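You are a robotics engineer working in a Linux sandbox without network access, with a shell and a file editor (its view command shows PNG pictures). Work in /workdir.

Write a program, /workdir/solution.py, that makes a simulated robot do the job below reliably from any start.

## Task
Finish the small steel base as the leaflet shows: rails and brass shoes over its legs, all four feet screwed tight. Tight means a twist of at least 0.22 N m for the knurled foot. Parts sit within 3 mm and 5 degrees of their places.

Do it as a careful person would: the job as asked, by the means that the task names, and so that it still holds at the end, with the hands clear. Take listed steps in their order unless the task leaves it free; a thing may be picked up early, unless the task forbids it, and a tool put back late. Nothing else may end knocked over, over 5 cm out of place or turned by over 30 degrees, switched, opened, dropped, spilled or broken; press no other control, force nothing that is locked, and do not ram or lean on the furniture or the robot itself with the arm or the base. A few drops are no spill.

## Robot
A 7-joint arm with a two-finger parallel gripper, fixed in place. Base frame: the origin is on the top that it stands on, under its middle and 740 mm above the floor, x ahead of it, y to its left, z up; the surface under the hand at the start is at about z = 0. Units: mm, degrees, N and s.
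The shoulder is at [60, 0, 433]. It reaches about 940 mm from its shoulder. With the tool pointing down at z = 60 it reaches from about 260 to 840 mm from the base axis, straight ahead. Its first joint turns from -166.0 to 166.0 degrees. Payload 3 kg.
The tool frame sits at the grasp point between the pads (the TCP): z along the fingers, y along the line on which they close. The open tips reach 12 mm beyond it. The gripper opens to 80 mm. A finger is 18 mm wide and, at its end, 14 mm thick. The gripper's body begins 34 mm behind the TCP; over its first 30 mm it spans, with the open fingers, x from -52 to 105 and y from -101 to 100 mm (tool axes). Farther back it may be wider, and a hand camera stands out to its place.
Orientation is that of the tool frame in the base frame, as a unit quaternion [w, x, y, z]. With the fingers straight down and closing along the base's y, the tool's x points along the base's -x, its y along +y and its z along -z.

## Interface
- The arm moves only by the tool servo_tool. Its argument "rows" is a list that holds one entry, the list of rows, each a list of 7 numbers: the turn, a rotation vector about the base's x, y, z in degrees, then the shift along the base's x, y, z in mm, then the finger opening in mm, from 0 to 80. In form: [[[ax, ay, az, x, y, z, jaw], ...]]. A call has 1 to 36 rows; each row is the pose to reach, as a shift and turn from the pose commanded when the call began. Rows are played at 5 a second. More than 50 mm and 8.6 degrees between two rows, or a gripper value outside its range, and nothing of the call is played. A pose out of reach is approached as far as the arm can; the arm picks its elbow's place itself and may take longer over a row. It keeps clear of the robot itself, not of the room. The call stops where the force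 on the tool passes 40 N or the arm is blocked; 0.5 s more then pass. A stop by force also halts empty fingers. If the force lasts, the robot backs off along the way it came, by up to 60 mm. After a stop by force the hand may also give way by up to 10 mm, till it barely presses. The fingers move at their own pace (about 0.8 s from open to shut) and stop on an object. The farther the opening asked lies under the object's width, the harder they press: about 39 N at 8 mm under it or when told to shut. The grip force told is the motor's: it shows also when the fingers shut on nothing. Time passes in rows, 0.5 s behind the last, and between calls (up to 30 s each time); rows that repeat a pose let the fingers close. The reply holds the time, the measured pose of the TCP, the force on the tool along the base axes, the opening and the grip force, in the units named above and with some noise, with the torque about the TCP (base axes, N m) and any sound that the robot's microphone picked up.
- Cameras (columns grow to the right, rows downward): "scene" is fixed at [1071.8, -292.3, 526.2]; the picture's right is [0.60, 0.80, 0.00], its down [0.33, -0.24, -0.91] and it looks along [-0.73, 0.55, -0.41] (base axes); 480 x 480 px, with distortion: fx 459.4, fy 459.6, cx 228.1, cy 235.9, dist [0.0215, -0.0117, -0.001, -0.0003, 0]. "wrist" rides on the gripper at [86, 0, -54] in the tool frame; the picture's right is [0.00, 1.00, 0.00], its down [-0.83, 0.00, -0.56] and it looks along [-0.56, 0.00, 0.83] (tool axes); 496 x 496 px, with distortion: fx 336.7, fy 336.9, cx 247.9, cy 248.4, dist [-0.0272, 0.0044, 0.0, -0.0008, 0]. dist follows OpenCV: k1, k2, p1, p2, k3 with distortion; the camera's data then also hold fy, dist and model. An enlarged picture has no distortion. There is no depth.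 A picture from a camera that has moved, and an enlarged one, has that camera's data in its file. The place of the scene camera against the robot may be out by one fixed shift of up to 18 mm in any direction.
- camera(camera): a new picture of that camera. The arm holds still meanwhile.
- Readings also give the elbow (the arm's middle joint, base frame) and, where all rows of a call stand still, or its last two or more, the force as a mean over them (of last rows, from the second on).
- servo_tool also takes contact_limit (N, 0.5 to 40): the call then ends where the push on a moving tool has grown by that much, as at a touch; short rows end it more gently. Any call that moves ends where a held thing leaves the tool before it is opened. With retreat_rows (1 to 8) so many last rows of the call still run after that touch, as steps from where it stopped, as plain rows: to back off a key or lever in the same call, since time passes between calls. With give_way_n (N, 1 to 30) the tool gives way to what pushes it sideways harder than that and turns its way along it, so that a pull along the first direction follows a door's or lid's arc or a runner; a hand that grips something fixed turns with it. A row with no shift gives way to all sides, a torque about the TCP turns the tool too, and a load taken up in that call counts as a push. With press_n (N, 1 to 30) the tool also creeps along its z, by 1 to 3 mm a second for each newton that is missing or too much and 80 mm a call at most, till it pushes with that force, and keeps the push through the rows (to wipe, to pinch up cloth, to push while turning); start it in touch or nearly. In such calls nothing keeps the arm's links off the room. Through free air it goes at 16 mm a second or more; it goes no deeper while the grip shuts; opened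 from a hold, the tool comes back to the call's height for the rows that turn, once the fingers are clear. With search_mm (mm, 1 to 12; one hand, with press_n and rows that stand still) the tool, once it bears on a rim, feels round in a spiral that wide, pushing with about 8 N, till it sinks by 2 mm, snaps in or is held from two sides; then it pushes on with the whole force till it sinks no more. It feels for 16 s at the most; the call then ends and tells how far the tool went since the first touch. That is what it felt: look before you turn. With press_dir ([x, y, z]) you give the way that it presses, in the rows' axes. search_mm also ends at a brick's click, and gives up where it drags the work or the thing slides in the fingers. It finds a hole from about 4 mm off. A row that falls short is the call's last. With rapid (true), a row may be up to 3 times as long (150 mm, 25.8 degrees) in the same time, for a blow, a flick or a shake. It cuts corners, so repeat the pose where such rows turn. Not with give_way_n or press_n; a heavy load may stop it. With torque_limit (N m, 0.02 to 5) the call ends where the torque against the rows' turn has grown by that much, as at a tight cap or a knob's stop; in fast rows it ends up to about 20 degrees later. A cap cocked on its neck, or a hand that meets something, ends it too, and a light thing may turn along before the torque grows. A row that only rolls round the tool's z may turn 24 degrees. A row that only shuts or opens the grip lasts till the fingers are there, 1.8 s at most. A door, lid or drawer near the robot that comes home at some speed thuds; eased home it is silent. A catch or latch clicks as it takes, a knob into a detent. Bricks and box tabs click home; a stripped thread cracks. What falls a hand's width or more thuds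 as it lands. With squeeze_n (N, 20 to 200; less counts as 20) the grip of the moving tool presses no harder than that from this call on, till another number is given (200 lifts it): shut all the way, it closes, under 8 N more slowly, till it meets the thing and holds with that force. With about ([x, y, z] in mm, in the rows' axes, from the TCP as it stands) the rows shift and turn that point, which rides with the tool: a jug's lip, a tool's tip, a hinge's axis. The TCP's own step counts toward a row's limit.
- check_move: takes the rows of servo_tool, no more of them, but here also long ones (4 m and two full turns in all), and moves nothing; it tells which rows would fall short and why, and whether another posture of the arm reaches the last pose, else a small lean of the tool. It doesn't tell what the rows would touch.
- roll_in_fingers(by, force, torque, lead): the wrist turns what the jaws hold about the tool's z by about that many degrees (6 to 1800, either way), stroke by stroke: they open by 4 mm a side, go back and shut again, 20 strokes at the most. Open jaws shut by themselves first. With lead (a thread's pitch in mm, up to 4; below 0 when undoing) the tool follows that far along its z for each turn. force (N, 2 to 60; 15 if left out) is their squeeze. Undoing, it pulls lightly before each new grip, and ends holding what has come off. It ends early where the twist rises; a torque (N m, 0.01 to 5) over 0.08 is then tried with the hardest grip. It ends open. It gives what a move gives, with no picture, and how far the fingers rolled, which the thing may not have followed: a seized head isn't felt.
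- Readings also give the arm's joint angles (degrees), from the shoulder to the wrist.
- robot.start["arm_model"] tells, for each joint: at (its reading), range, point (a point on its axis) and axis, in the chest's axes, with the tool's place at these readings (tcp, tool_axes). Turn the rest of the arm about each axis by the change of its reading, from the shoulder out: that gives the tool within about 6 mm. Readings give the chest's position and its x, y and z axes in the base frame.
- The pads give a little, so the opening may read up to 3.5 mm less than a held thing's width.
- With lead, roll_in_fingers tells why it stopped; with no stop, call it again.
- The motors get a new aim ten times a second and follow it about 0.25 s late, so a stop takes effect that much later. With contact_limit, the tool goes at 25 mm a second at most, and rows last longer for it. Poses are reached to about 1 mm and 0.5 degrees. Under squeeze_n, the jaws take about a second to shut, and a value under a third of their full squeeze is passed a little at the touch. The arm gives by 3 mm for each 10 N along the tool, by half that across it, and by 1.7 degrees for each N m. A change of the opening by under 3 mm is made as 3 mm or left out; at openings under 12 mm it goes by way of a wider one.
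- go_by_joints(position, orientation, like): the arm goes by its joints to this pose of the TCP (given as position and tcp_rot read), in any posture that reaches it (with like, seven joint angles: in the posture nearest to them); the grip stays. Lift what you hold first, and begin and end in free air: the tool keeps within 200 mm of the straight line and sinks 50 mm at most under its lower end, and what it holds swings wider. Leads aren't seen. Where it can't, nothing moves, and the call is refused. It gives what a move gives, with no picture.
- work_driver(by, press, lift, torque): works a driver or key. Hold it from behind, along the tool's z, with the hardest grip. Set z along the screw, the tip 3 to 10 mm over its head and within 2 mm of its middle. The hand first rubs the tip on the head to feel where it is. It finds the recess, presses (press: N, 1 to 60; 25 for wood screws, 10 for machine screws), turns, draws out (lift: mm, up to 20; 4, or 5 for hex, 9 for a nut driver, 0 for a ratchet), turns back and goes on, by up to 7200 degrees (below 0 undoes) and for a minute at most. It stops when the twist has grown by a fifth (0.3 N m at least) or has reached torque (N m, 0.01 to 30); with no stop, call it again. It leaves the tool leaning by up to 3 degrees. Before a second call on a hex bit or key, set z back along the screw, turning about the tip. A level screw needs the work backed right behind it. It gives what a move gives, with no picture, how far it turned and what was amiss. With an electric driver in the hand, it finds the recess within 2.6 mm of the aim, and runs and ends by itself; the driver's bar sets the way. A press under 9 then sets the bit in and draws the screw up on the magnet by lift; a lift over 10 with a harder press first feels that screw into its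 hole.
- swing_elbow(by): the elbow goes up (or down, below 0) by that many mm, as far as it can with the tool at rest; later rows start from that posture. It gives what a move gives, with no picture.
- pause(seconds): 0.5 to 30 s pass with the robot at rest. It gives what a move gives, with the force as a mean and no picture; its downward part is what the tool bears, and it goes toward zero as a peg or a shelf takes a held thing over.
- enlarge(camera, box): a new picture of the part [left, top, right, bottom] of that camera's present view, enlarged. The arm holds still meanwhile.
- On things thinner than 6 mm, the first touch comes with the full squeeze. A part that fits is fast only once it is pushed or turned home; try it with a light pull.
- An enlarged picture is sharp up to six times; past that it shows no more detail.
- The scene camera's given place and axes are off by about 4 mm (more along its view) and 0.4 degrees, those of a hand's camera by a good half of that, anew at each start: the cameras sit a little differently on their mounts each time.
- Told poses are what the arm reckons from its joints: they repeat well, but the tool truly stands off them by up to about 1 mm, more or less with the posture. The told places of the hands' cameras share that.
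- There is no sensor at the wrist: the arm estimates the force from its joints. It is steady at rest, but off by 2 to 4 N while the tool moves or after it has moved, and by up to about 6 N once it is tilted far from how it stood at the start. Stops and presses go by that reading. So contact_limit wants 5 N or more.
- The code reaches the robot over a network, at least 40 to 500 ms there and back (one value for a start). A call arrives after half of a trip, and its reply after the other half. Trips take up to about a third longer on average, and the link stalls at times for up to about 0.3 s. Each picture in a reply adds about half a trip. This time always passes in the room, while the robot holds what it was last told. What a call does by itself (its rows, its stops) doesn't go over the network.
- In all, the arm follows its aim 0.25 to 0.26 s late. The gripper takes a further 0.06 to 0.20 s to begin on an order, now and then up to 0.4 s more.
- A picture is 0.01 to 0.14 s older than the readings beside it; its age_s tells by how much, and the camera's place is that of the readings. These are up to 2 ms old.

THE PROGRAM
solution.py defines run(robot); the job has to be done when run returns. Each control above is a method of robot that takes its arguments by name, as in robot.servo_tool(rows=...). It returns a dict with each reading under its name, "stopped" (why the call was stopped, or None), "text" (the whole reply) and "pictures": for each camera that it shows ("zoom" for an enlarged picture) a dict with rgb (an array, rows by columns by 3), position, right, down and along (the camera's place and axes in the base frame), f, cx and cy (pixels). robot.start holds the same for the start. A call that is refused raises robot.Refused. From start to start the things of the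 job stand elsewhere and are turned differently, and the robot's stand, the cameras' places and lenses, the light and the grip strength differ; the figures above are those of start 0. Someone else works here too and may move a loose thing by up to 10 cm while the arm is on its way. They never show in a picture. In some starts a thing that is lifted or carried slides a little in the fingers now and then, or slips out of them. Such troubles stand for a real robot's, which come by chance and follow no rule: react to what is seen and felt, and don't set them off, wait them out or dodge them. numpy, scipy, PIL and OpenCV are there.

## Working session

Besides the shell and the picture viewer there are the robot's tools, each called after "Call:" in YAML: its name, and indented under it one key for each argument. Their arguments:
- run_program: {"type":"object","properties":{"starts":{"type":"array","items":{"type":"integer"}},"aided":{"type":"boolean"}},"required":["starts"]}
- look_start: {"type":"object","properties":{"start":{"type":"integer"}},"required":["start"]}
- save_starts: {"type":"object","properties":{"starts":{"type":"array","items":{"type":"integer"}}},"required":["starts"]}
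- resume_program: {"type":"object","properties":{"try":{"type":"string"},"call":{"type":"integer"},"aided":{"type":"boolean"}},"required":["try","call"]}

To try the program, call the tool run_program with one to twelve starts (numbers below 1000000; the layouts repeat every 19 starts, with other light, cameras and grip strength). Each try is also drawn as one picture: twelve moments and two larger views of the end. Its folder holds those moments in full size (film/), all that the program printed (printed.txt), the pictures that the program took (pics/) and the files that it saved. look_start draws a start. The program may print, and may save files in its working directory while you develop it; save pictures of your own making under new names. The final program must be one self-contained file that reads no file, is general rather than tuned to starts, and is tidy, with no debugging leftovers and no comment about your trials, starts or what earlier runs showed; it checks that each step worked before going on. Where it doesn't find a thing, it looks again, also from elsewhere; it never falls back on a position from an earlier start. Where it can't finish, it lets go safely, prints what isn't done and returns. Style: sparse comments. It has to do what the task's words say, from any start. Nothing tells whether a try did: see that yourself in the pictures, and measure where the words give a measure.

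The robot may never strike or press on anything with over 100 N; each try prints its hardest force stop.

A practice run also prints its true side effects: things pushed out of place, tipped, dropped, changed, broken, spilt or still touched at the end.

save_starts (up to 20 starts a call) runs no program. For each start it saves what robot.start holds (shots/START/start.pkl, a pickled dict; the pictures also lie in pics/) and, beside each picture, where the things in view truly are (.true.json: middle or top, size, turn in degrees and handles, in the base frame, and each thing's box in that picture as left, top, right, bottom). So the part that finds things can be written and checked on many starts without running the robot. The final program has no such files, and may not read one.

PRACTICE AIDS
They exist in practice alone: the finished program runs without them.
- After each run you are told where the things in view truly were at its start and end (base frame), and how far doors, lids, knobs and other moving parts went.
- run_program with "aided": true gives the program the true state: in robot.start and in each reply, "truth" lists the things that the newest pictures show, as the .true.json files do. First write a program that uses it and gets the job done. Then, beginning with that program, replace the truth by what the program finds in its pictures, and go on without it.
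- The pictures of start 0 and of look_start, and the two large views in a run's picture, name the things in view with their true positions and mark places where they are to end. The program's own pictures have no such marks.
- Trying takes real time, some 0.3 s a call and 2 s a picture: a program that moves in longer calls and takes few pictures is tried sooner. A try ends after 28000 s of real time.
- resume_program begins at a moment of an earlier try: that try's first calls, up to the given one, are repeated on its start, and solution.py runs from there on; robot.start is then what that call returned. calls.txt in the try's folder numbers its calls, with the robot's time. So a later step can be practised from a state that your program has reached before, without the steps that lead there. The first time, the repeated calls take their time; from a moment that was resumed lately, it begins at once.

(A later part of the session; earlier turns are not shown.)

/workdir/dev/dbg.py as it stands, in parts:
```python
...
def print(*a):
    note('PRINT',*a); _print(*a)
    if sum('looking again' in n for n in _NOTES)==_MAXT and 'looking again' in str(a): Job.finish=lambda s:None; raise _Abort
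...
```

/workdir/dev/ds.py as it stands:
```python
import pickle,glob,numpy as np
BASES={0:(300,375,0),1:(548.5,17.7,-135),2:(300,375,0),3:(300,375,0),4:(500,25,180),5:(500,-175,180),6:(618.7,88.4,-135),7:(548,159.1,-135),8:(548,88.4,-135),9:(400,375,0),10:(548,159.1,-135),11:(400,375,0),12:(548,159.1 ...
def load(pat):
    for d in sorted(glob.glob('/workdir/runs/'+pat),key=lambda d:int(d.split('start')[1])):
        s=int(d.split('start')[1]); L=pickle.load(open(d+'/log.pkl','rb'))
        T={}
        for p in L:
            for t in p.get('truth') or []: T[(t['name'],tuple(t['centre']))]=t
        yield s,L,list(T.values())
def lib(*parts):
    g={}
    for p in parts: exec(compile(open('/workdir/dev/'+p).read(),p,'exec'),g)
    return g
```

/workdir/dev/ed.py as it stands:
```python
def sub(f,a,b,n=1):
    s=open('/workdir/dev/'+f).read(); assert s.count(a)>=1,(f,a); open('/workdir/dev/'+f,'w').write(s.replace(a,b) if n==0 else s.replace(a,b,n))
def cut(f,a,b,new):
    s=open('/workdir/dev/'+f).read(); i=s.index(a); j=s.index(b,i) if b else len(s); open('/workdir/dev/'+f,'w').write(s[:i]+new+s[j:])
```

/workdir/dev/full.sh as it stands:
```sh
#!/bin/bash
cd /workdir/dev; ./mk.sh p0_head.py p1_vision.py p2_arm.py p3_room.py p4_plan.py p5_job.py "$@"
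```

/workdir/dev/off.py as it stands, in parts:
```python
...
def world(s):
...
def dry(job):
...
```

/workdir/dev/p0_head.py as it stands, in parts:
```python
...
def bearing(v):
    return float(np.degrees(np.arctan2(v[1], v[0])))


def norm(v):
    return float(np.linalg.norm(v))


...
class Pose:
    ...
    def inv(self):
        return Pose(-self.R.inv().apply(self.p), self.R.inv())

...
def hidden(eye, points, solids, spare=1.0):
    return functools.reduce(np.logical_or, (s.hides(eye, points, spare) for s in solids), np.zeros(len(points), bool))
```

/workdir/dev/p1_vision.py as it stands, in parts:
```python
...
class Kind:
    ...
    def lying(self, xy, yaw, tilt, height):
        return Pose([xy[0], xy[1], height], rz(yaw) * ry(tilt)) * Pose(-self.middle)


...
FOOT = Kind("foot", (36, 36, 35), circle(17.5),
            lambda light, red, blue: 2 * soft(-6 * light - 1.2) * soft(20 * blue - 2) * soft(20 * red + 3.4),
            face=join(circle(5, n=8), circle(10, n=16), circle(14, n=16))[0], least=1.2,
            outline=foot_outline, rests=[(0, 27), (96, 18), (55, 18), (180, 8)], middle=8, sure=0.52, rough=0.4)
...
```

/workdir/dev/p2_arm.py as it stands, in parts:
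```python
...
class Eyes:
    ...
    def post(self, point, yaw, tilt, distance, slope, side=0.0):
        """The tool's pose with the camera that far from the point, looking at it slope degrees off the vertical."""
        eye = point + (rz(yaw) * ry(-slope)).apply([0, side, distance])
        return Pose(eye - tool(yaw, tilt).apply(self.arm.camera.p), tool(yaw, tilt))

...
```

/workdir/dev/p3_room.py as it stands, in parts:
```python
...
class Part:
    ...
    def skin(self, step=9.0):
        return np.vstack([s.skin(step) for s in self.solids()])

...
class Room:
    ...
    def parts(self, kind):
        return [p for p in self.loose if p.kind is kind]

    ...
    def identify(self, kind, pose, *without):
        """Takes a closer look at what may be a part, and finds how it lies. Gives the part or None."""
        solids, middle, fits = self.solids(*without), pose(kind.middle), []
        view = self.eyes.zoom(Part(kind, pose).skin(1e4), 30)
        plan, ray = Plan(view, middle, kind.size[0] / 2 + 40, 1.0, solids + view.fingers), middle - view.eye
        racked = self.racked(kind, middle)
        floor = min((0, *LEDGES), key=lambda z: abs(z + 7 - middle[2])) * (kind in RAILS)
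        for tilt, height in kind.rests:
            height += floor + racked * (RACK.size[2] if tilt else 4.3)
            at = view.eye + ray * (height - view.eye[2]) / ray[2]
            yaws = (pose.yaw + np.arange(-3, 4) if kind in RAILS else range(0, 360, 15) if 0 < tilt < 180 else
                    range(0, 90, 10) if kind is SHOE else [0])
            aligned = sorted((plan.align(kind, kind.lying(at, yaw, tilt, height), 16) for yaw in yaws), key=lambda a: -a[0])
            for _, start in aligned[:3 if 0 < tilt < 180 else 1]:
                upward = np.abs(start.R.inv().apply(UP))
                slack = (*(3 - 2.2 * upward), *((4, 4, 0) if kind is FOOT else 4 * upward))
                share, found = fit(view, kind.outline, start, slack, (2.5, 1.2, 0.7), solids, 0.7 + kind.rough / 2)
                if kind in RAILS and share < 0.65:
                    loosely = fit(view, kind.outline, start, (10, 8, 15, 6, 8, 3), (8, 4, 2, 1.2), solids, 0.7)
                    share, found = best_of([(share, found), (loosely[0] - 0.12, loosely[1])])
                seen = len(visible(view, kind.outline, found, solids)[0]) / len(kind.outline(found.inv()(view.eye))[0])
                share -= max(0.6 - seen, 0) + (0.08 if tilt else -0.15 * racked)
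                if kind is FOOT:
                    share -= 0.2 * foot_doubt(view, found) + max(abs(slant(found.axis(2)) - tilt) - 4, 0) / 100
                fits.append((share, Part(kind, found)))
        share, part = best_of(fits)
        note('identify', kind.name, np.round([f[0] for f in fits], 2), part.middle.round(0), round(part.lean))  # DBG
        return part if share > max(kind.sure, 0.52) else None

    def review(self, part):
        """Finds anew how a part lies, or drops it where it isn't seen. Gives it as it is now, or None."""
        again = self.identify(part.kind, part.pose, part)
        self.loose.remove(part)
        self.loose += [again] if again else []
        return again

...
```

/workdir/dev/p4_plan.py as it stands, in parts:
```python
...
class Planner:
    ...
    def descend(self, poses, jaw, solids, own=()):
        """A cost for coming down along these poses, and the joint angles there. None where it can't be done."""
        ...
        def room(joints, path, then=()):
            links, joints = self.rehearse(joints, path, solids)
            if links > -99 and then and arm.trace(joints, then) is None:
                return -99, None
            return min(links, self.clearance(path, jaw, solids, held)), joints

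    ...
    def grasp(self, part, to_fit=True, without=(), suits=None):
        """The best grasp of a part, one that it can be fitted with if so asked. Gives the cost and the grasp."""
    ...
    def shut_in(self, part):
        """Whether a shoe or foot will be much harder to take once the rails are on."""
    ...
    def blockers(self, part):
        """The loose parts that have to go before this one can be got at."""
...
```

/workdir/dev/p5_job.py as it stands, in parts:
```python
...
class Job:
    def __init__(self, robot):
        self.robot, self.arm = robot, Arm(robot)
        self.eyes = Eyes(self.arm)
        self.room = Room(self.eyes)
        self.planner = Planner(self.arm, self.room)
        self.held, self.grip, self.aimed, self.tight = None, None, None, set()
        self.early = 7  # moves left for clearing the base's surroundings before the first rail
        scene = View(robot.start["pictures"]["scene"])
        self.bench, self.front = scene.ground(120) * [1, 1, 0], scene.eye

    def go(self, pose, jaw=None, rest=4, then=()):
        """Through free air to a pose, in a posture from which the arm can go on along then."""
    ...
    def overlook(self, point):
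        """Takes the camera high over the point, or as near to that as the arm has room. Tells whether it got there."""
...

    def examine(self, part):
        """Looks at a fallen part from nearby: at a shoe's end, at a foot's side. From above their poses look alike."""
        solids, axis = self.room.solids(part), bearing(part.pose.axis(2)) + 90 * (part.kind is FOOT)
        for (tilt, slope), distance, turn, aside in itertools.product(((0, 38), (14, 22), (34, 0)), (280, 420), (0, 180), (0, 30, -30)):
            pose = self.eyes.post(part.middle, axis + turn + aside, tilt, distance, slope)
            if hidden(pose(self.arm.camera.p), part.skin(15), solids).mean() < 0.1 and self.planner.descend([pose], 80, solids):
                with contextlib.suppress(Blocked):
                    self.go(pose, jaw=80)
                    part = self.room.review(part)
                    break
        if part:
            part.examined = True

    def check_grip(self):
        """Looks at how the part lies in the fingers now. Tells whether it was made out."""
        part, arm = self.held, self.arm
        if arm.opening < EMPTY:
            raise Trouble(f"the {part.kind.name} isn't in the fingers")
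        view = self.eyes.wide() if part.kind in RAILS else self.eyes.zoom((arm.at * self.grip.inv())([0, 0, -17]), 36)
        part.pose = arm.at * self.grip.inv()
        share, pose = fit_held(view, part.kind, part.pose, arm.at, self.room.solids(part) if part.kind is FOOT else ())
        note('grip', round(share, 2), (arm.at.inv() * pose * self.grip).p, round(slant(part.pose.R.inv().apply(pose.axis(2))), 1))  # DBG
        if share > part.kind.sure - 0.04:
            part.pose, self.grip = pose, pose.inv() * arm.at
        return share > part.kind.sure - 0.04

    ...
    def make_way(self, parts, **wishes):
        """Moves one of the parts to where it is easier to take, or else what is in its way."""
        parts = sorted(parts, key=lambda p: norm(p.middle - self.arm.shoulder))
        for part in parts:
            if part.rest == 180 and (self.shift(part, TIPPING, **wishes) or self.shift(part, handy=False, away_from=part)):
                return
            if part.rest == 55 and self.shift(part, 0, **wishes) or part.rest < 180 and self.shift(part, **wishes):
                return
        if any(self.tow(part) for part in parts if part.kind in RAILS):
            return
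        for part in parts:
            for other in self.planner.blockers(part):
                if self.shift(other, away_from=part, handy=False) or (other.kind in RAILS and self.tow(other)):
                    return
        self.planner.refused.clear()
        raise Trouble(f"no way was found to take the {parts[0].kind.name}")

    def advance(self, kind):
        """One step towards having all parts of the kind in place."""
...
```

```bash
cd /workdir/dev; for f in ed.py mk.sh b20.sh v20.py off.py sm.sh nt.sh mc.py mcw.py; do echo "=== $f"; cat $f; done; ls ../runs | tail -30
```

```text
=== ed.py
def sub(f,a,b,n=1):
    s=open('/workdir/dev/'+f).read(); assert s.count(a)>=1,(f,a); open('/workdir/dev/'+f,'w').write(s.replace(a,b) if n==0 else s.replace(a,b,n))
def cut(f,a,b,new):
    s=open('/workdir/dev/'+f).read(); i=s.index(a); j=s.index(b,i) if b else len(s); open('/workdir/dev/'+f,'w').write(s[:i]+new+s[j:])
=== mk.sh
#!/bin/bash
cd /workdir/dev; cat "$@" dbg.py > ../solution.py; python3 -m py_compile ../solution.py
=== b20.sh
#!/bin/bash
cd /workdir/dev; export OMP_NUM_THREADS=1 OPENBLAS_NUM_THREADS=1; (python3 v20.py $1 0 2 > o1.txt &  python3 v20.py $1 1 2 > o2.txt; wait); cat o1.txt o2.txt > o.txt
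python3 - <<'P'
import re,numpy as np,collections
G=collections.defaultdict(list)
for l in open('/workdir/dev/o.txt'):
    w=l.split()
    if w[2]=='none': G['none'].append((0,float(w[3]),l)); continue
    t=float(w[3]); G[('rack' if w[4]=='z22' else min((0,55,93,180),key=lambda r:abs(r-t)))].append((float(w[10]),float(w[6]),l))
for k,v in G.items(): print(k,len(v),'margins',np.round(np.percentile([a[0] for a in v],[0,10,50]),2),'scores',np.round(np.percentile([a[1] for a in v],[0,10,50,90,100]),2))
for k,v in G.items():
    for a in sorted(v)[:3]:
        if k!='none' and (a[0]<0.06 or a[1]<.58): print('  ',a[2].strip())
P
=== v20.py
# identify benchmark
from v9 import *
import v1
S=pickle.load(open('idset.pkl','rb')); want=sys.argv[1]; part_,parts_=int(sys.argv[2]),int(sys.argv[3])
class FE:
    def zoom(s,*a): return s.view
    tint=Eyes.tint
for o in [o for o in S if want in o['kind']][part_::parts_]:
    K=FOOT if want=='foot' else SHOE; p=dict(o['pic'],rgb=cv2.imdecode(o['pic']['rgb'],1)); e=FE(); e.view=view_of(p,o['M']); room=Room(e); b=o['base']
    e.wood=np.median(tones(e.view.rgb).reshape(-1,3),axis=0)
    room.base=Pose([b[0],b[1],140],rz(b[2])); room.rack=room.base*Pose([213,-166,-121]); t=o['truth']
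    got=[]; v1.g['note']=lambda *a:got.append(a)
    xy=np.array(t['centre'][:2] if t else o['mid'][:2])+[1.5,-1]
    part=room.identify(K,Pose([*xy,K.size[2]]))
    sc=got[0][2]; rests=[r[0] for r in K.rests for _ in range(3 if 0<r[0]<180 else 1)]
    if not t: print(o['run'][2:],o['n'],'none',sc.max()); continue
    true=min(set(rests),key=lambda r:abs(r-t['tilt'])); right=max(s for s,r in zip(sc,rests) if r==true); wrong,wr=max((s,r) for s,r in zip(sc,rests) if r!=true)
    print(o['run'][2:],o['n'],'true',t['tilt'],f'z{t["centre"][2]:.0f} right {right:.2f} wrong {wrong:.2f}({wr}) margin {right-wrong:.2f}',part and round(part.lean),flush=True)
=== off.py
# offline planner test on true layouts
from ds import *
import maps,sys,time
g=lib('p0_head.py','p1_vision.py','p2_arm.py','p3_room.py','p4_plan.py','p5_job.py'); g['note']=lambda *a:None; globals().update(g)
np.set_printoptions(suppress=True,linewidth=200,precision=0)
class R:
    def __init__(s,n): s.start=pickle.load(open(f'/workdir/shots/{n}/start.pkl','rb'))
def world(s):
    job=Job(R(s)); room=job.room; b=BASES[s]; room.base=Pose([b[0],b[1],140],rz(b[2])); room.fixed+=[Solid(*r,room.base*p) for *r,p in BEHIND]; room.rack=room.base*Pose([213,-166,-121])
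    ij=np.stack(np.meshgrid(np.arange(361),np.arange(361)),-1)*5+room.CORNER; q=room.base.inv()(np.c_[ij.reshape(-1,2),np.zeros(361*361)]).reshape(361,361,3)
    room.table=(q[...,1]>-420)&(q[...,1]<300)&(np.abs(q[...,0])<650)&~((q[...,1]>153)&(q[...,0]<-90))
    for t in maps.truth(s):
        K={'long':LONG,'shor':SHORT,'bras':SHOE,'knur':FOOT}.get(t['name'][:4])
        if K:
            tilt=t['tilt']; P=Pose(np.array(t['centre'])-UP*.4*(K is FOOT),rz(t['yaw'])*ry(tilt))*Pose([0,0,K.size[2]/2])
            p=Part(K,P)
            if all(norm(p.middle-o.middle)>10 for o in room.loose): room.loose.append(p)
    if s==18: room.loose+=[Part(SHOE,Pose([177,188,34.6],rz(25))),Part(FOOT,Pose([175,90,35]))]
    return job
def dry(job):
    room=job.room; pl=job.planner; out=[]
    def pick(G):
        job.held,job.grip=G.part,G.grip; K=G.part.kind
        out.append(f"{K.name[:2]}/t{slant(-(G.part.pose*G.grip).axis(2)):.0f}{'j%d'%(G.jaw-G.width) if G.jaw-G.width<13 else ''}{'L' if len(G.lifts)>2 else ''}"); return True
    def install():
        K=job.held.kind; c,(i,_)=pl.seat(K,job.grip,K.size[1]+10); room.filled.add((K,i)); room.loose.remove(job.held); job.held=None
        if c>8: out.append(f'seat{c:.0f}')
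    def set_down(lean,**w):
        p=job.held; m=p.middle; T=pl.berth(p,job.grip,lean,**w); p.pose=T*job.grip.inv(); job.held=None
        if lean==TIPPING: p.pose=p.kind.lying(p.middle,bearing(p.pose.axis(2)),*p.kind.rests[1])
        out.append(f"MOVE{lean} {m[:2]}>{p.middle[:2]}")
    def tow(p):
        G=pl.tow(p)
        if G: pose=p.pose*G.grip; m,y=p.middle,p.pose.yaw; p.pose=G.lifts[-1]*p.pose+UP*-2.5; out.append(f"TOW t{slant(-pose.axis(2)):.0f} sp{job.arm.spare(pose):.0f} {(p.middle-m)[:2]} {wrap(p.pose.yaw-y):.0f}")
        return bool(G)
    job.pick,job.set_down,job.tow,job.install,job.survey,job.aim=pick,set_down,tow,install,lambda *k:None,lambda *k:None
    for K in SLOTS:
        for n in range(14):
            if not(room.parts(K) and room.open_slots(K)): break
            t0=time.time()
            try: job.advance(K)
            except Trouble as e: out.append(f"FAIL {e} {[p.middle for p in room.parts(K)]}"); break
            finally:
                if time.time()-t0>15: out.append(f"[{time.time()-t0:.0f}s]")
        else: out.append('LOOP')
    return ' '.join(out).replace('. ',' ').replace('.]',']')
if __name__=='__main__':
    for s in map(int,sys.argv[1:]): print(s,dry(world(s)),flush=True)
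=== sm.sh
#!/bin/bash
# sm.sh RUN [pattern]
for d in $(ls -d /workdir/runs/$1_start* | sort -t t -k3 -n); do echo "== $(basename $d) $(tail -1 $d/notes.txt) picks=$(grep -c PICK $d/notes.txt)"; grep -E "${2:-PRINT|STOPPED|SOUND|DRAG|refused}" $d/notes.txt | cut -c1-${3:-150} | sed 's/ c=[0-9]*//'; done
=== nt.sh
#!/bin/bash
# nt.sh RUN_startN a b : notes between call numbers
awk -v a=$2 -v b=$3 '$1>=a && $1<=b' /workdir/runs/$1/notes.txt | sed 's/ c=[0-9]*//; s/array(//g' | grep -v " stroke " | cut -c1-${4:-150}
=== mc.py
# can a dropped shoe/foot be got at?
from off import *
rng=np.random.default_rng(int(sys.argv[1]))
for n in range(int(sys.argv[2])):
    s=int(rng.integers(19)); job=world(s); room=job.room; K=(SHOE,FOOT)[rng.integers(2)]
    room.filled={(k,i) for k in (LONG,SHORT,SHOE)[:2+(K is FOOT)] for i in range(len(SLOTS[k]))}|{(K,int(i)) for i in rng.permutation(4)[:rng.integers(4)]}
    room.loose=[p for p in room.loose if p.kind is FOOT or p.kind is K]
    room.loose=[p for p in room.loose if gap(p.skin(),Part(BASE,room.base).solids(),100)>50]
    src=room.parts(K)[rng.integers(len(room.parts(K)))]; room.loose.remove(src)
    while True:
        t=rng.uniform(0,1); xy=src.middle*(1-t)+t*room.slot(K,room.open_slots(K)[0]).p+rng.normal(0,45,3); q=room.base.inv()(xy)
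        rest=K.rests[rng.integers(len(K.rests))]; p=Part(K,K.lying(xy,rng.uniform(0,360),*rest))
        if (abs(q[0])>150 or abs(q[1])>105) and gap(p.skin(),room.solids())>1: break
    room.loose=[p]+room.loose; done=[]; t0=time.time()
    def shift(part,lean=None,**w):
        lean=part.rest if lean is None else lean
        f=job.planner.grasp(part,False,suits=lambda grip:job.planner.berth(part,grip,lean,**w))
        if f: done.append(('shift' if part is p else 'other')+f'{lean} c{f[0]:.0f}')
        return bool(f)
    job.shift=shift
    if hasattr(job,'nudge'): job.nudge=lambda part:bool(job.planner.nudge(part)) and not done.append('nudge')
    G=job.planner.grasp(p)
    if G: done.append(f'direct c{G[0]:.0f}')
    else:
        try: job.make_way([p])
        except Trouble: done.append('FAIL')
    print(s,K.name[-4:],rest[0],done[0],'q',q[:2],'xy',xy[:2],'yaw',round(p.pose.yaw),f'base {gap(p.skin(),Part(BASE,room.base).solids(),200):.0f} stand {gap(p.skin(),STAND,200):.0f} rack {gap(p.skin(),Part(RACK,room.rack).solids(),200):.0f} {time.time()-t0:.0f}s',flush=True)
=== mcw.py
# why do these cases fail
from off import *
import re,collections
for l in sys.stdin:
    w=l.split(); s=int(w[0]); K=SHOE if w[1]=='shoe' else FOOT; rest=[r for r in K.rests if r[0]==int(w[2])][0]
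    xy=[float(x) for x in re.findall(r'-?\d+\.',l.split('xy')[1].split(']')[0])]; yaw=float(l.split('yaw')[1].split()[0])
    job=world(s); room=job.room; pl=job.planner
    room.filled={(k,i) for k in (LONG,SHORT,SHOE)[:2+(K is FOOT)] for i in range(len(SLOTS[k]))}
    p=Part(K,K.lying(xy,yaw,*rest)); room.loose=[p]; solids=room.solids(p); C=collections.Counter(); best=-99
    for cost,pose,width,fits in pl.holds(p):
        c=pl.clearance([pose],K.size[1],solids); best=max(best,c)
        if c<4: C['clear']+=1; continue
        if pl.clearance([pose],width+5,solids,own=p.solids())<4.5: C['jaw']+=1; continue
        if min(map(job.arm.spare,pl.approach(pose)))<=0: C['spare']+=1; continue
        if pl.clearance(pl.approach(pose),width+5,solids,own=p.solids())<4.5: C['way']+=1; continue
        f=pl.descend(pl.approach(pose),width+5,solids,p.solids())
        if not f: C['descend']+=1; continue
        if not pl.lifts(p,pose,f[1],width,solids): C['lifts']+=1; continue
        C['ok']+=1
        if C['ok']<3: C['berth']+=bool(pl.berth(p,p.pose.inv()*pose,p.rest))
    print(' '.join(w[:3]),l[l.index('q'):l.index('xy')],l[l.index('base'):].split('stand')[0],f'best {best:.0f}',dict(C),flush=True)
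022_start65
022_start67
022_start69
022_start70
022_start71
022_start73
022_start74
022_start75
023_start76
023_start78
023_start80
023_start81
023_start82
023_start83
023_start85
023_start87
023_start91
023_start92
023_start93
023_start94
024_start101
024_start103
024_start104
024_start106
024_start108
024_start111
024_start95
024_start97
024_start98
024_start99
```

```bash
cd /workdir/dev; python3 - <<'P'
from ed import *
sub('p3_room.py',"""            for _, start in aligned[:3 if 0 < tilt < 180 else 1]:
""","""            starts = [start for _, start in aligned[:3 if 0 < tilt < 180 else 1]]
            for start in starts + [kind.lying(at, pose.yaw, 0, height)] * (kind is FOOT and not tilt):
""")
sub('v20.py',"range(3 if 0<r[0]<180 else 1)","range(3 if 0<r[0]<180 else 1+(K is FOOT and not r[0]))")
cut('p5_job.py',"    def examine(self, part):","    def check_grip",'''    def examine(self, part):
        """Looks at a fallen part from nearby: at a shoe's end, at a foot's side. From above their poses look alike."""
        solids, axis = self.room.solids(part), bearing(part.pose.axis(2)) + 90 * (part.kind is FOOT) + next(self.sides)
        views = itertools.product((0.1, 0.3), ((0, 38), (14, 22), (34, 0)), (280, 420), (0, 180), (0, 30, -30))
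        for screened, (tilt, slope), distance, turn, aside in views:
            pose = self.eyes.post(part.middle, axis + turn + aside, tilt, distance, slope)
            if hidden(pose(self.arm.camera.p), part.skin(15), solids).mean() < screened and self.planner.descend([pose], 80, solids):
                with contextlib.suppress(Blocked):
                    self.go(pose, jaw=80)
                    break
        else:
            self.overlook(part.middle)
        part = self.room.review(part)
        if part:
            part.examined = True

''')
sub('p5_job.py',"""        self.early = 7 ""","""        self.sides = itertools.cycle((0, 180, 20, 160))  # a second look at a part is from elsewhere
        self.early = 7 """)
sub('p5_job.py',"""        self.planner.refused.clear()
        raise""","""        self.planner.refused.clear()
        for part in parts:
            part.examined = False
        raise""")
P
time ./b20.sh foot; time ./b20.sh shoe
```

```text
rack 16 margins [0.03 0.14 0.33] scores [0.23 0.56 0.76 1.04 1.11]
none 18 margins [0. 0. 0.] scores [-0.1  -0.01  0.18  0.37  0.48]
0 31 margins [0.04 0.17 0.28] scores [0.72 0.81 0.98 0.98 0.98]
180 4 margins [0.12 0.14 0.2 ] scores [0.79 0.8  0.83 0.84 0.84]
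93 17 margins [0.1  0.15 0.36] scores [0.7  0.71 0.75 0.83 0.87]
55 8 margins [-0.11  0.03  0.3 ] scores [0.29 0.52 0.72 0.85 0.89]
   1_start39 62 true 0 z22 right 0.23 wrong 0.20(55) margin 0.03 None
   2_start58 59 true 0 z22 right 0.48 wrong 0.40(55) margin 0.08 None
   1_start41 58 true 5 z21 right 0.72 wrong 0.68(55) margin 0.04 3
   2_start58 716 true 55 z13 right 0.29 wrong 0.40(180) margin -0.11 None
0 23 margins [0.11 0.24 0.29] scores [0.62 0.72 0.84 0.85 0.85]
93 21 margins [0.09 0.14 0.29] scores [0.38 0.47 0.76 0.88 0.91]
none 8 margins [0. 0. 0.] scores [0.04 0.05 0.16 0.26 0.32]
   2_start63 376 true 90 z15 right 0.49 wrong 0.40(180) margin 0.09 None
   4_start99 435 true 90 z15 right 0.44 wrong 0.32(180) margin 0.12 None
   2_start63 344 true 90 z15 right 0.47 wrong 0.33(180) margin 0.14 None
real	0m23.237s
user	0m44.256s
sys	0m0.438s

real	0m8.712s
user	0m16.346s
sys	0m0.267s
```

```bash
cd /workdir/dev; grep -E "PRINT|PICK|SET DOWN|FOUND|DROP" ../runs/024_start101/notes.txt | sed 's/ c=[0-9]*//' | cut -c1-260 | head -60
```

```text
54 t=68 FOUND [('long ', 722, 275, 7, 0), ('long ', 802, 362, 6, 0), ('short', 488, -79, 6, 0), ('short', 390, -138, 6, 0), ('brass', 466, 362, 17, 0), ('brass', 449, 258, 17, 0), ('brass', 593, 316, 17, 0), ('brass', 242, 171, 17, 0), ('foot', 304, 97, 27, 4)
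54 t=68 PICK foot [558. 221.  27.] 2 grip [ 0.  0. -5.] tilt 0 jaw 50 lifts 2
62 t=109 DROP foot [ -50. -137.  119.]
64 t=113 PRINT the held thing left the tool; looking again
79 t=134 PICK foot [559. 220.  27.] 2 grip [ 0.  0. -5.] tilt 0 jaw 50 lifts 2
85 t=155 PRINT the foot isn't where it was; looking again
99 t=176 PRINT no way was found to take the foot; looking again
110 t=216 PRINT no way was found to take the foot; looking again
121 t=255 PRINT no way was found to take the foot; looking again
132 t=294 PRINT no way was found to take the foot; looking again
143 t=332 PRINT no way was found to take the foot; looking again
164 t=393 PICK long walnut rail [722. 275.   7.] 0 grip [-57.   0.   1.] tilt 10 jaw 58 lifts 2
181 t=435 PICK long walnut rail [802. 362.   6.] 0 grip [146.   2.   5.] tilt 18 jaw 27 lifts 2
206 t=497 PICK long walnut rail [656. 400.   7.] 0 grip [57.  0.  1.] tilt 10 jaw 58 lifts 2
231 t=553 PICK short maple rail [ 390. -138.    6.] 0 grip [12.  0.  1.] tilt 10 jaw 58 lifts 2
246 t=587 PICK short maple rail [488. -79.   6.] 0 grip [-100.    1.    4.] tilt 10 jaw 27 lifts 2
268 t=641 PICK short maple rail [ 467. -158.    7.] 0 grip [12.  0.  1.] tilt 10 jaw 58 lifts 2
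291 t=692 PICK brass shoe [449. 258.  17.] 0 grip [ 0.  0. -8.] tilt 0 jaw 44 lifts 2
313 t=734 PICK brass shoe [466. 362.  17.] 0 grip [ 0.  0. -8.] tilt 0 jaw 44 lifts 2
335 t=780 PICK brass shoe [593. 317.  17.] 0 grip [ 0.  0. -8.] tilt 0 jaw 44 lifts 2
358 t=829 PICK brass shoe [242. 171.  17.] 0 grip [ 0.  0. -8.] tilt 7 jaw 44 lifts 2
383 t=888 PICK foot [465. 183.  27.] 2 grip [-0.  0. -5.] tilt 0 jaw 50 lifts 2
408 t=940 PICK foot [304.  97.  27.] 4 grip [-0. -0. -5.] tilt 7 jaw 50 lifts 2
434 t=999 PICK foot [222.   2.  27.] 1 grip [ 0. -0. -5.] tilt 24 jaw 50 lifts 2
442 t=1019 DROP foot [ 331. -212.   67.]
444 t=1022 PRINT the held thing left the tool; looking again
461 t=1053 PICK foot [236.   2.  27.] 1 grip [-0. -0. -5.] tilt 24 jaw 50 lifts 2
489 t=1103 PRINT no way was found to take the foot; looking again
498 t=1127 PRINT no way was found to take the foot; looking again
505 t=1146 PRINT no way was found to take the foot; looking again
512 t=1166 PRINT no way was found to take the foot; looking again
519 t=1184 PRINT no way was found to take the foot; looking again
526 t=1203 PRINT no way was found to take the foot; looking again
```

```bash
cd /workdir/dev; ls ../runs/024_start101; ./nt.sh 024_start101 84 112 170 | head -50; cat > r3.py <<'P'
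from off import *
job=world(6); room=job.room; pl=job.planner
print([(p.kind.name[:5],room.base.inv()(p.middle)[:2]) for p in room.loose])
P
python3 r3.py
```

```text
calls.txt
film
film.png
log.pkl
notes.txt
pics
printed.txt
solution.py
spy.txt
84 t=155 locate foot 0.04 [9.7 6.8 0.5]
85 t=155 identify foot [ 0.15  0.02  0.01  0.15 -0.04  0.08 -0.03  0.07] [582. 231.  18.] 93
85 t=155 PRINT the foot isn't where it was; looking again
92 t=171 spot ring 0.85 [0.1 0.  0. ] None
93 t=171 spot ring 0.97 [-0.3 -0.4  0. ] None
94 t=171 spot ring 0.74 [ 0.1 -0.2  0. ] None
95 t=171 spot ring 0.76 [0.1 0.  0. ] None
98 t=176 identify foot [0.99 0.46 0.5  0.34 0.91 0.91 0.91 0.48] [222.   3.  27.] 1
99 t=176 identify foot [0.86 0.24 0.17 0.22 0.79 0.77 0.65 0.84] [621. 261.  27.] 8
99 t=176 PRINT no way was found to take the foot; looking again
104 t=210 spot ring 0.8 [-1.2 -1.1  0. ] None
105 t=210 spot ring 0.86 [-1.1 -1.5  0. ] None
106 t=210 spot ring 0.77 [-0.6 -1.1  0. ] None
107 t=210 spot ring 0.73 [-0.8 -1.1  0. ] None
110 t=216 identify foot [0.99 0.48 0.47 0.34 0.91 0.91 0.83 0.48] [222.   3.  27.] 1
110 t=216 PRINT no way was found to take the foot; looking again
[('long ', array([-204.,  -60.])), ('long ', array([-322.,  -65.])), ('short', array([212.,  26.])), ('short', array([323.,  -2.])), ('brass', array([ -85., -302.])), ('brass', array([-143., -181.])), ('brass', array([   0., -241.])), ('brass', array([ 209., -325.])), ('foot', array([ -50., -137.])), ('foot', array([  42., -176.])), ('foot', array([ 342., -220.])), ('foot', array([ 218., -229.]))]
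```

```bash
cd /workdir/dev; cat > r3.py <<'P'
from off import *
job=world(6); room=job.room; pl=job.planner
f=min(room.parts(FOOT),key=lambda p:norm(p.middle-[558,221,27]))
f.pose=FOOT.lying(room.base([-124,-121,0]),0,180,8)
for p in room.loose: p.examined=True
print(pl.shut_in(f), pl.grasp(f,False), pl.grasp(f,False,room.loose), [p.kind.name for p in pl.blockers(f)])
print(dry(job))
P
time python3 r3.py
```

```text
True None (np.float64(40.65948834750237), <Grasp object at 0x7f46c81ff890>) ['brass shoe']
br/t0j9 MOVE0 [592 317]>[542 442] [20s] fo/t56 MOVE108 [621 262]>[371 337] [15s] lo/t10 TOW t18 sp33 [-78 -78] 0 lo/t10 sh/t10 TOW t0 sp237 [ -28 -106] 0 sh/t10 br/t0 br/t0 br/t0 br/t7 fo/t0 fo/t7 fo/t33 fo/t42
real	1m9.768s
user	1m9.454s
sys	0m0.047s
```

```bash
cd /workdir/dev; grep -E "PRINT|PICK|SET DOWN|DROP|identify" ../runs/024_start97/notes.txt | sed 's/ c=[0-9]*//' | cut -c1-160 | tail -14; grep -c . mc2.txt mc3.txt; grep FAIL mc2.txt mc3.txt | cut -c1-120; python3 - <<'P'
from ds import *
print(BASES)
P
```

```text
382 t=778 identify foot [0.99 0.47 0.48 0.42 0.91 0.91 0.91 0.52] [585. 128.  27.] 2
382 t=778 PRINT no way was found to take the brass shoe; looking again
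389 t=791 PRINT no way was found to take the brass shoe; looking again
397 t=804 identify foot [0.99 0.48 0.51 0.42 0.91 0.91 0.91 0.55] [585. 127.  27.] 2
397 t=804 PRINT no way was found to take the brass shoe; looking again
405 t=817 identify foot [0.99 0.5  0.5  0.44 0.91 0.91 0.91 0.55] [585. 128.  27.] 2
405 t=817 PRINT no way was found to take the brass shoe; looking again
412 t=830 PRINT no way was found to take the brass shoe; looking again
419 t=842 PRINT no way was found to take the brass shoe; looking again
427 t=855 identify brass shoe [0.87 0.23 0.23 0.43 0.43] [228. 258.  17.] 0
428 t=855 identify foot [0.99 0.45 0.48 0.38 0.91 0.91 0.91 0.52] [585. 128.  27.] 2
428 t=855 PRINT no way was found to take the brass shoe; looking again
435 t=868 PRINT no way was found to take the brass shoe; looking again
442 t=881 PRINT no way was found to take the brass shoe; looking again
mc2.txt:78
mc3.txt:62
mc2.txt:3 shoe 90 FAIL q [  60. -157.] xy [360. 218.] yaw -14 base 47 stand 192 rack 10 3s
mc2.txt:0 shoe 0 FAIL q [ -43. -117.] xy [257. 258.] yaw -55 base 4 stand 100 rack 114 4s
mc2.txt:0 foot 96 FAIL q [ 177. -109.] xy [477. 266.] yaw -141 base 25 stand 200 rack 15 3s
mc2.txt:11 foot 55 FAIL q [  66. -173.] xy [466. 202.] yaw 25 base 61 stand 200 rack 6 4s
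mc2.txt:9 shoe 90 FAIL q [ -72. -116.] xy [328. 259.] yaw 159 base 5 stand 163 rack 145 3s
mc2.txt:9 foot 96 FAIL q [153. -90.] xy [553. 285.] yaw 10 base 4 stand 200 rack 34 4s
mc2.txt:15 shoe 90 FAIL q [ -54. -167.] xy [346. 208.] yaw 165 base 56 stand 178 rack 123 11s
mc2.txt:14 shoe 0 FAIL q [-165.  -57.] xy [624. 316.] yaw 69 base 8 stand 200 rack 200 6s
mc2.txt:12 foot 0 FAIL q [179. -50.] xy [386.  67.] yaw -145 base 24 stand 200 rack 75 7s
mc2.txt:9 shoe 0 FAIL q [ 159. -111.] xy [559. 264.] yaw -172 base 7 stand 200 rack 15 3s
mc3.txt:0 shoe 90 FAIL q [155. 125.] xy [455. 500.] yaw -111 base 20 stand 200 rack 200 2s
mc3.txt:18 foot 0 FAIL q [164.  49.] xy [467.   8.] yaw -54 base 9 stand 200 rack 174 8s
mc3.txt:6 foot 96 FAIL q [164. -79.] xy [447.  29.] yaw 72 base 2 stand 200 rack 45 4s
mc3.txt:7 shoe 0 FAIL q [103. 113.] xy [555.   6.] yaw -113 base 2 stand 200 rack 200 5s
mc3.txt:8 shoe 0 FAIL q [ 96. 117.] xy [563. -62.] yaw 83 base 4 stand 200 rack 200 5s
mc3.txt:3 foot 55 FAIL q [ 142. -118.] xy [442. 257.] yaw 92 base 9 stand 200 rack 1 4s
mc3.txt:11 shoe 90 FAIL q [ 145. -111.] xy [545. 264.] yaw -117 base 4 stand 200 rack 8 3s
mc3.txt:9 foot 55 FAIL q [164.   9.] xy [564. 384.] yaw -127 base 7 stand 200 rack 133 5s
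mc3.txt:15 foot 0 FAIL q [175.  45.] xy [575. 420.] yaw 7 base 20 stand 200 rack 170 4s
mc3.txt:0 shoe 0 FAIL q [ -91. -124.] xy [209. 251.] yaw -155 base 12 stand 58 rack 161 3s
mc3.txt:5 foot 96 FAIL q [171. -94.] xy [329. -81.] yaw -131 base 15 stand 164 rack 30 2s
{0: (300, 375, 0), 1: (548.5, 17.7, -135), 2: (300, 375, 0), 3: (300, 375, 0), 4: (500, 25, 180), 5: (500, -175, 180), 6: (618.7, 88.4, -135), 7: (548, 159.1, -135), 8: (548, 88.4, -135), 9: (400, 375, 0), 10: (548, 159.1, -135), 11: (400, 375, 0), 12: (548, 159.1, -135), 13: (500, -175, 180), 14: (548, 159.1, -135), 15: (400, 375, 0), 16: (300.5, -406.6, 135), 17: (618.7, 88.4, -135), 18: (548, 159.1, -135)}
```

```bash
cd /workdir/dev; ./full.sh; mkdir -p bak25; cp p?_*.py bak25/; wc -l ../solution.py
```

```text
1961 ../solution.py
```

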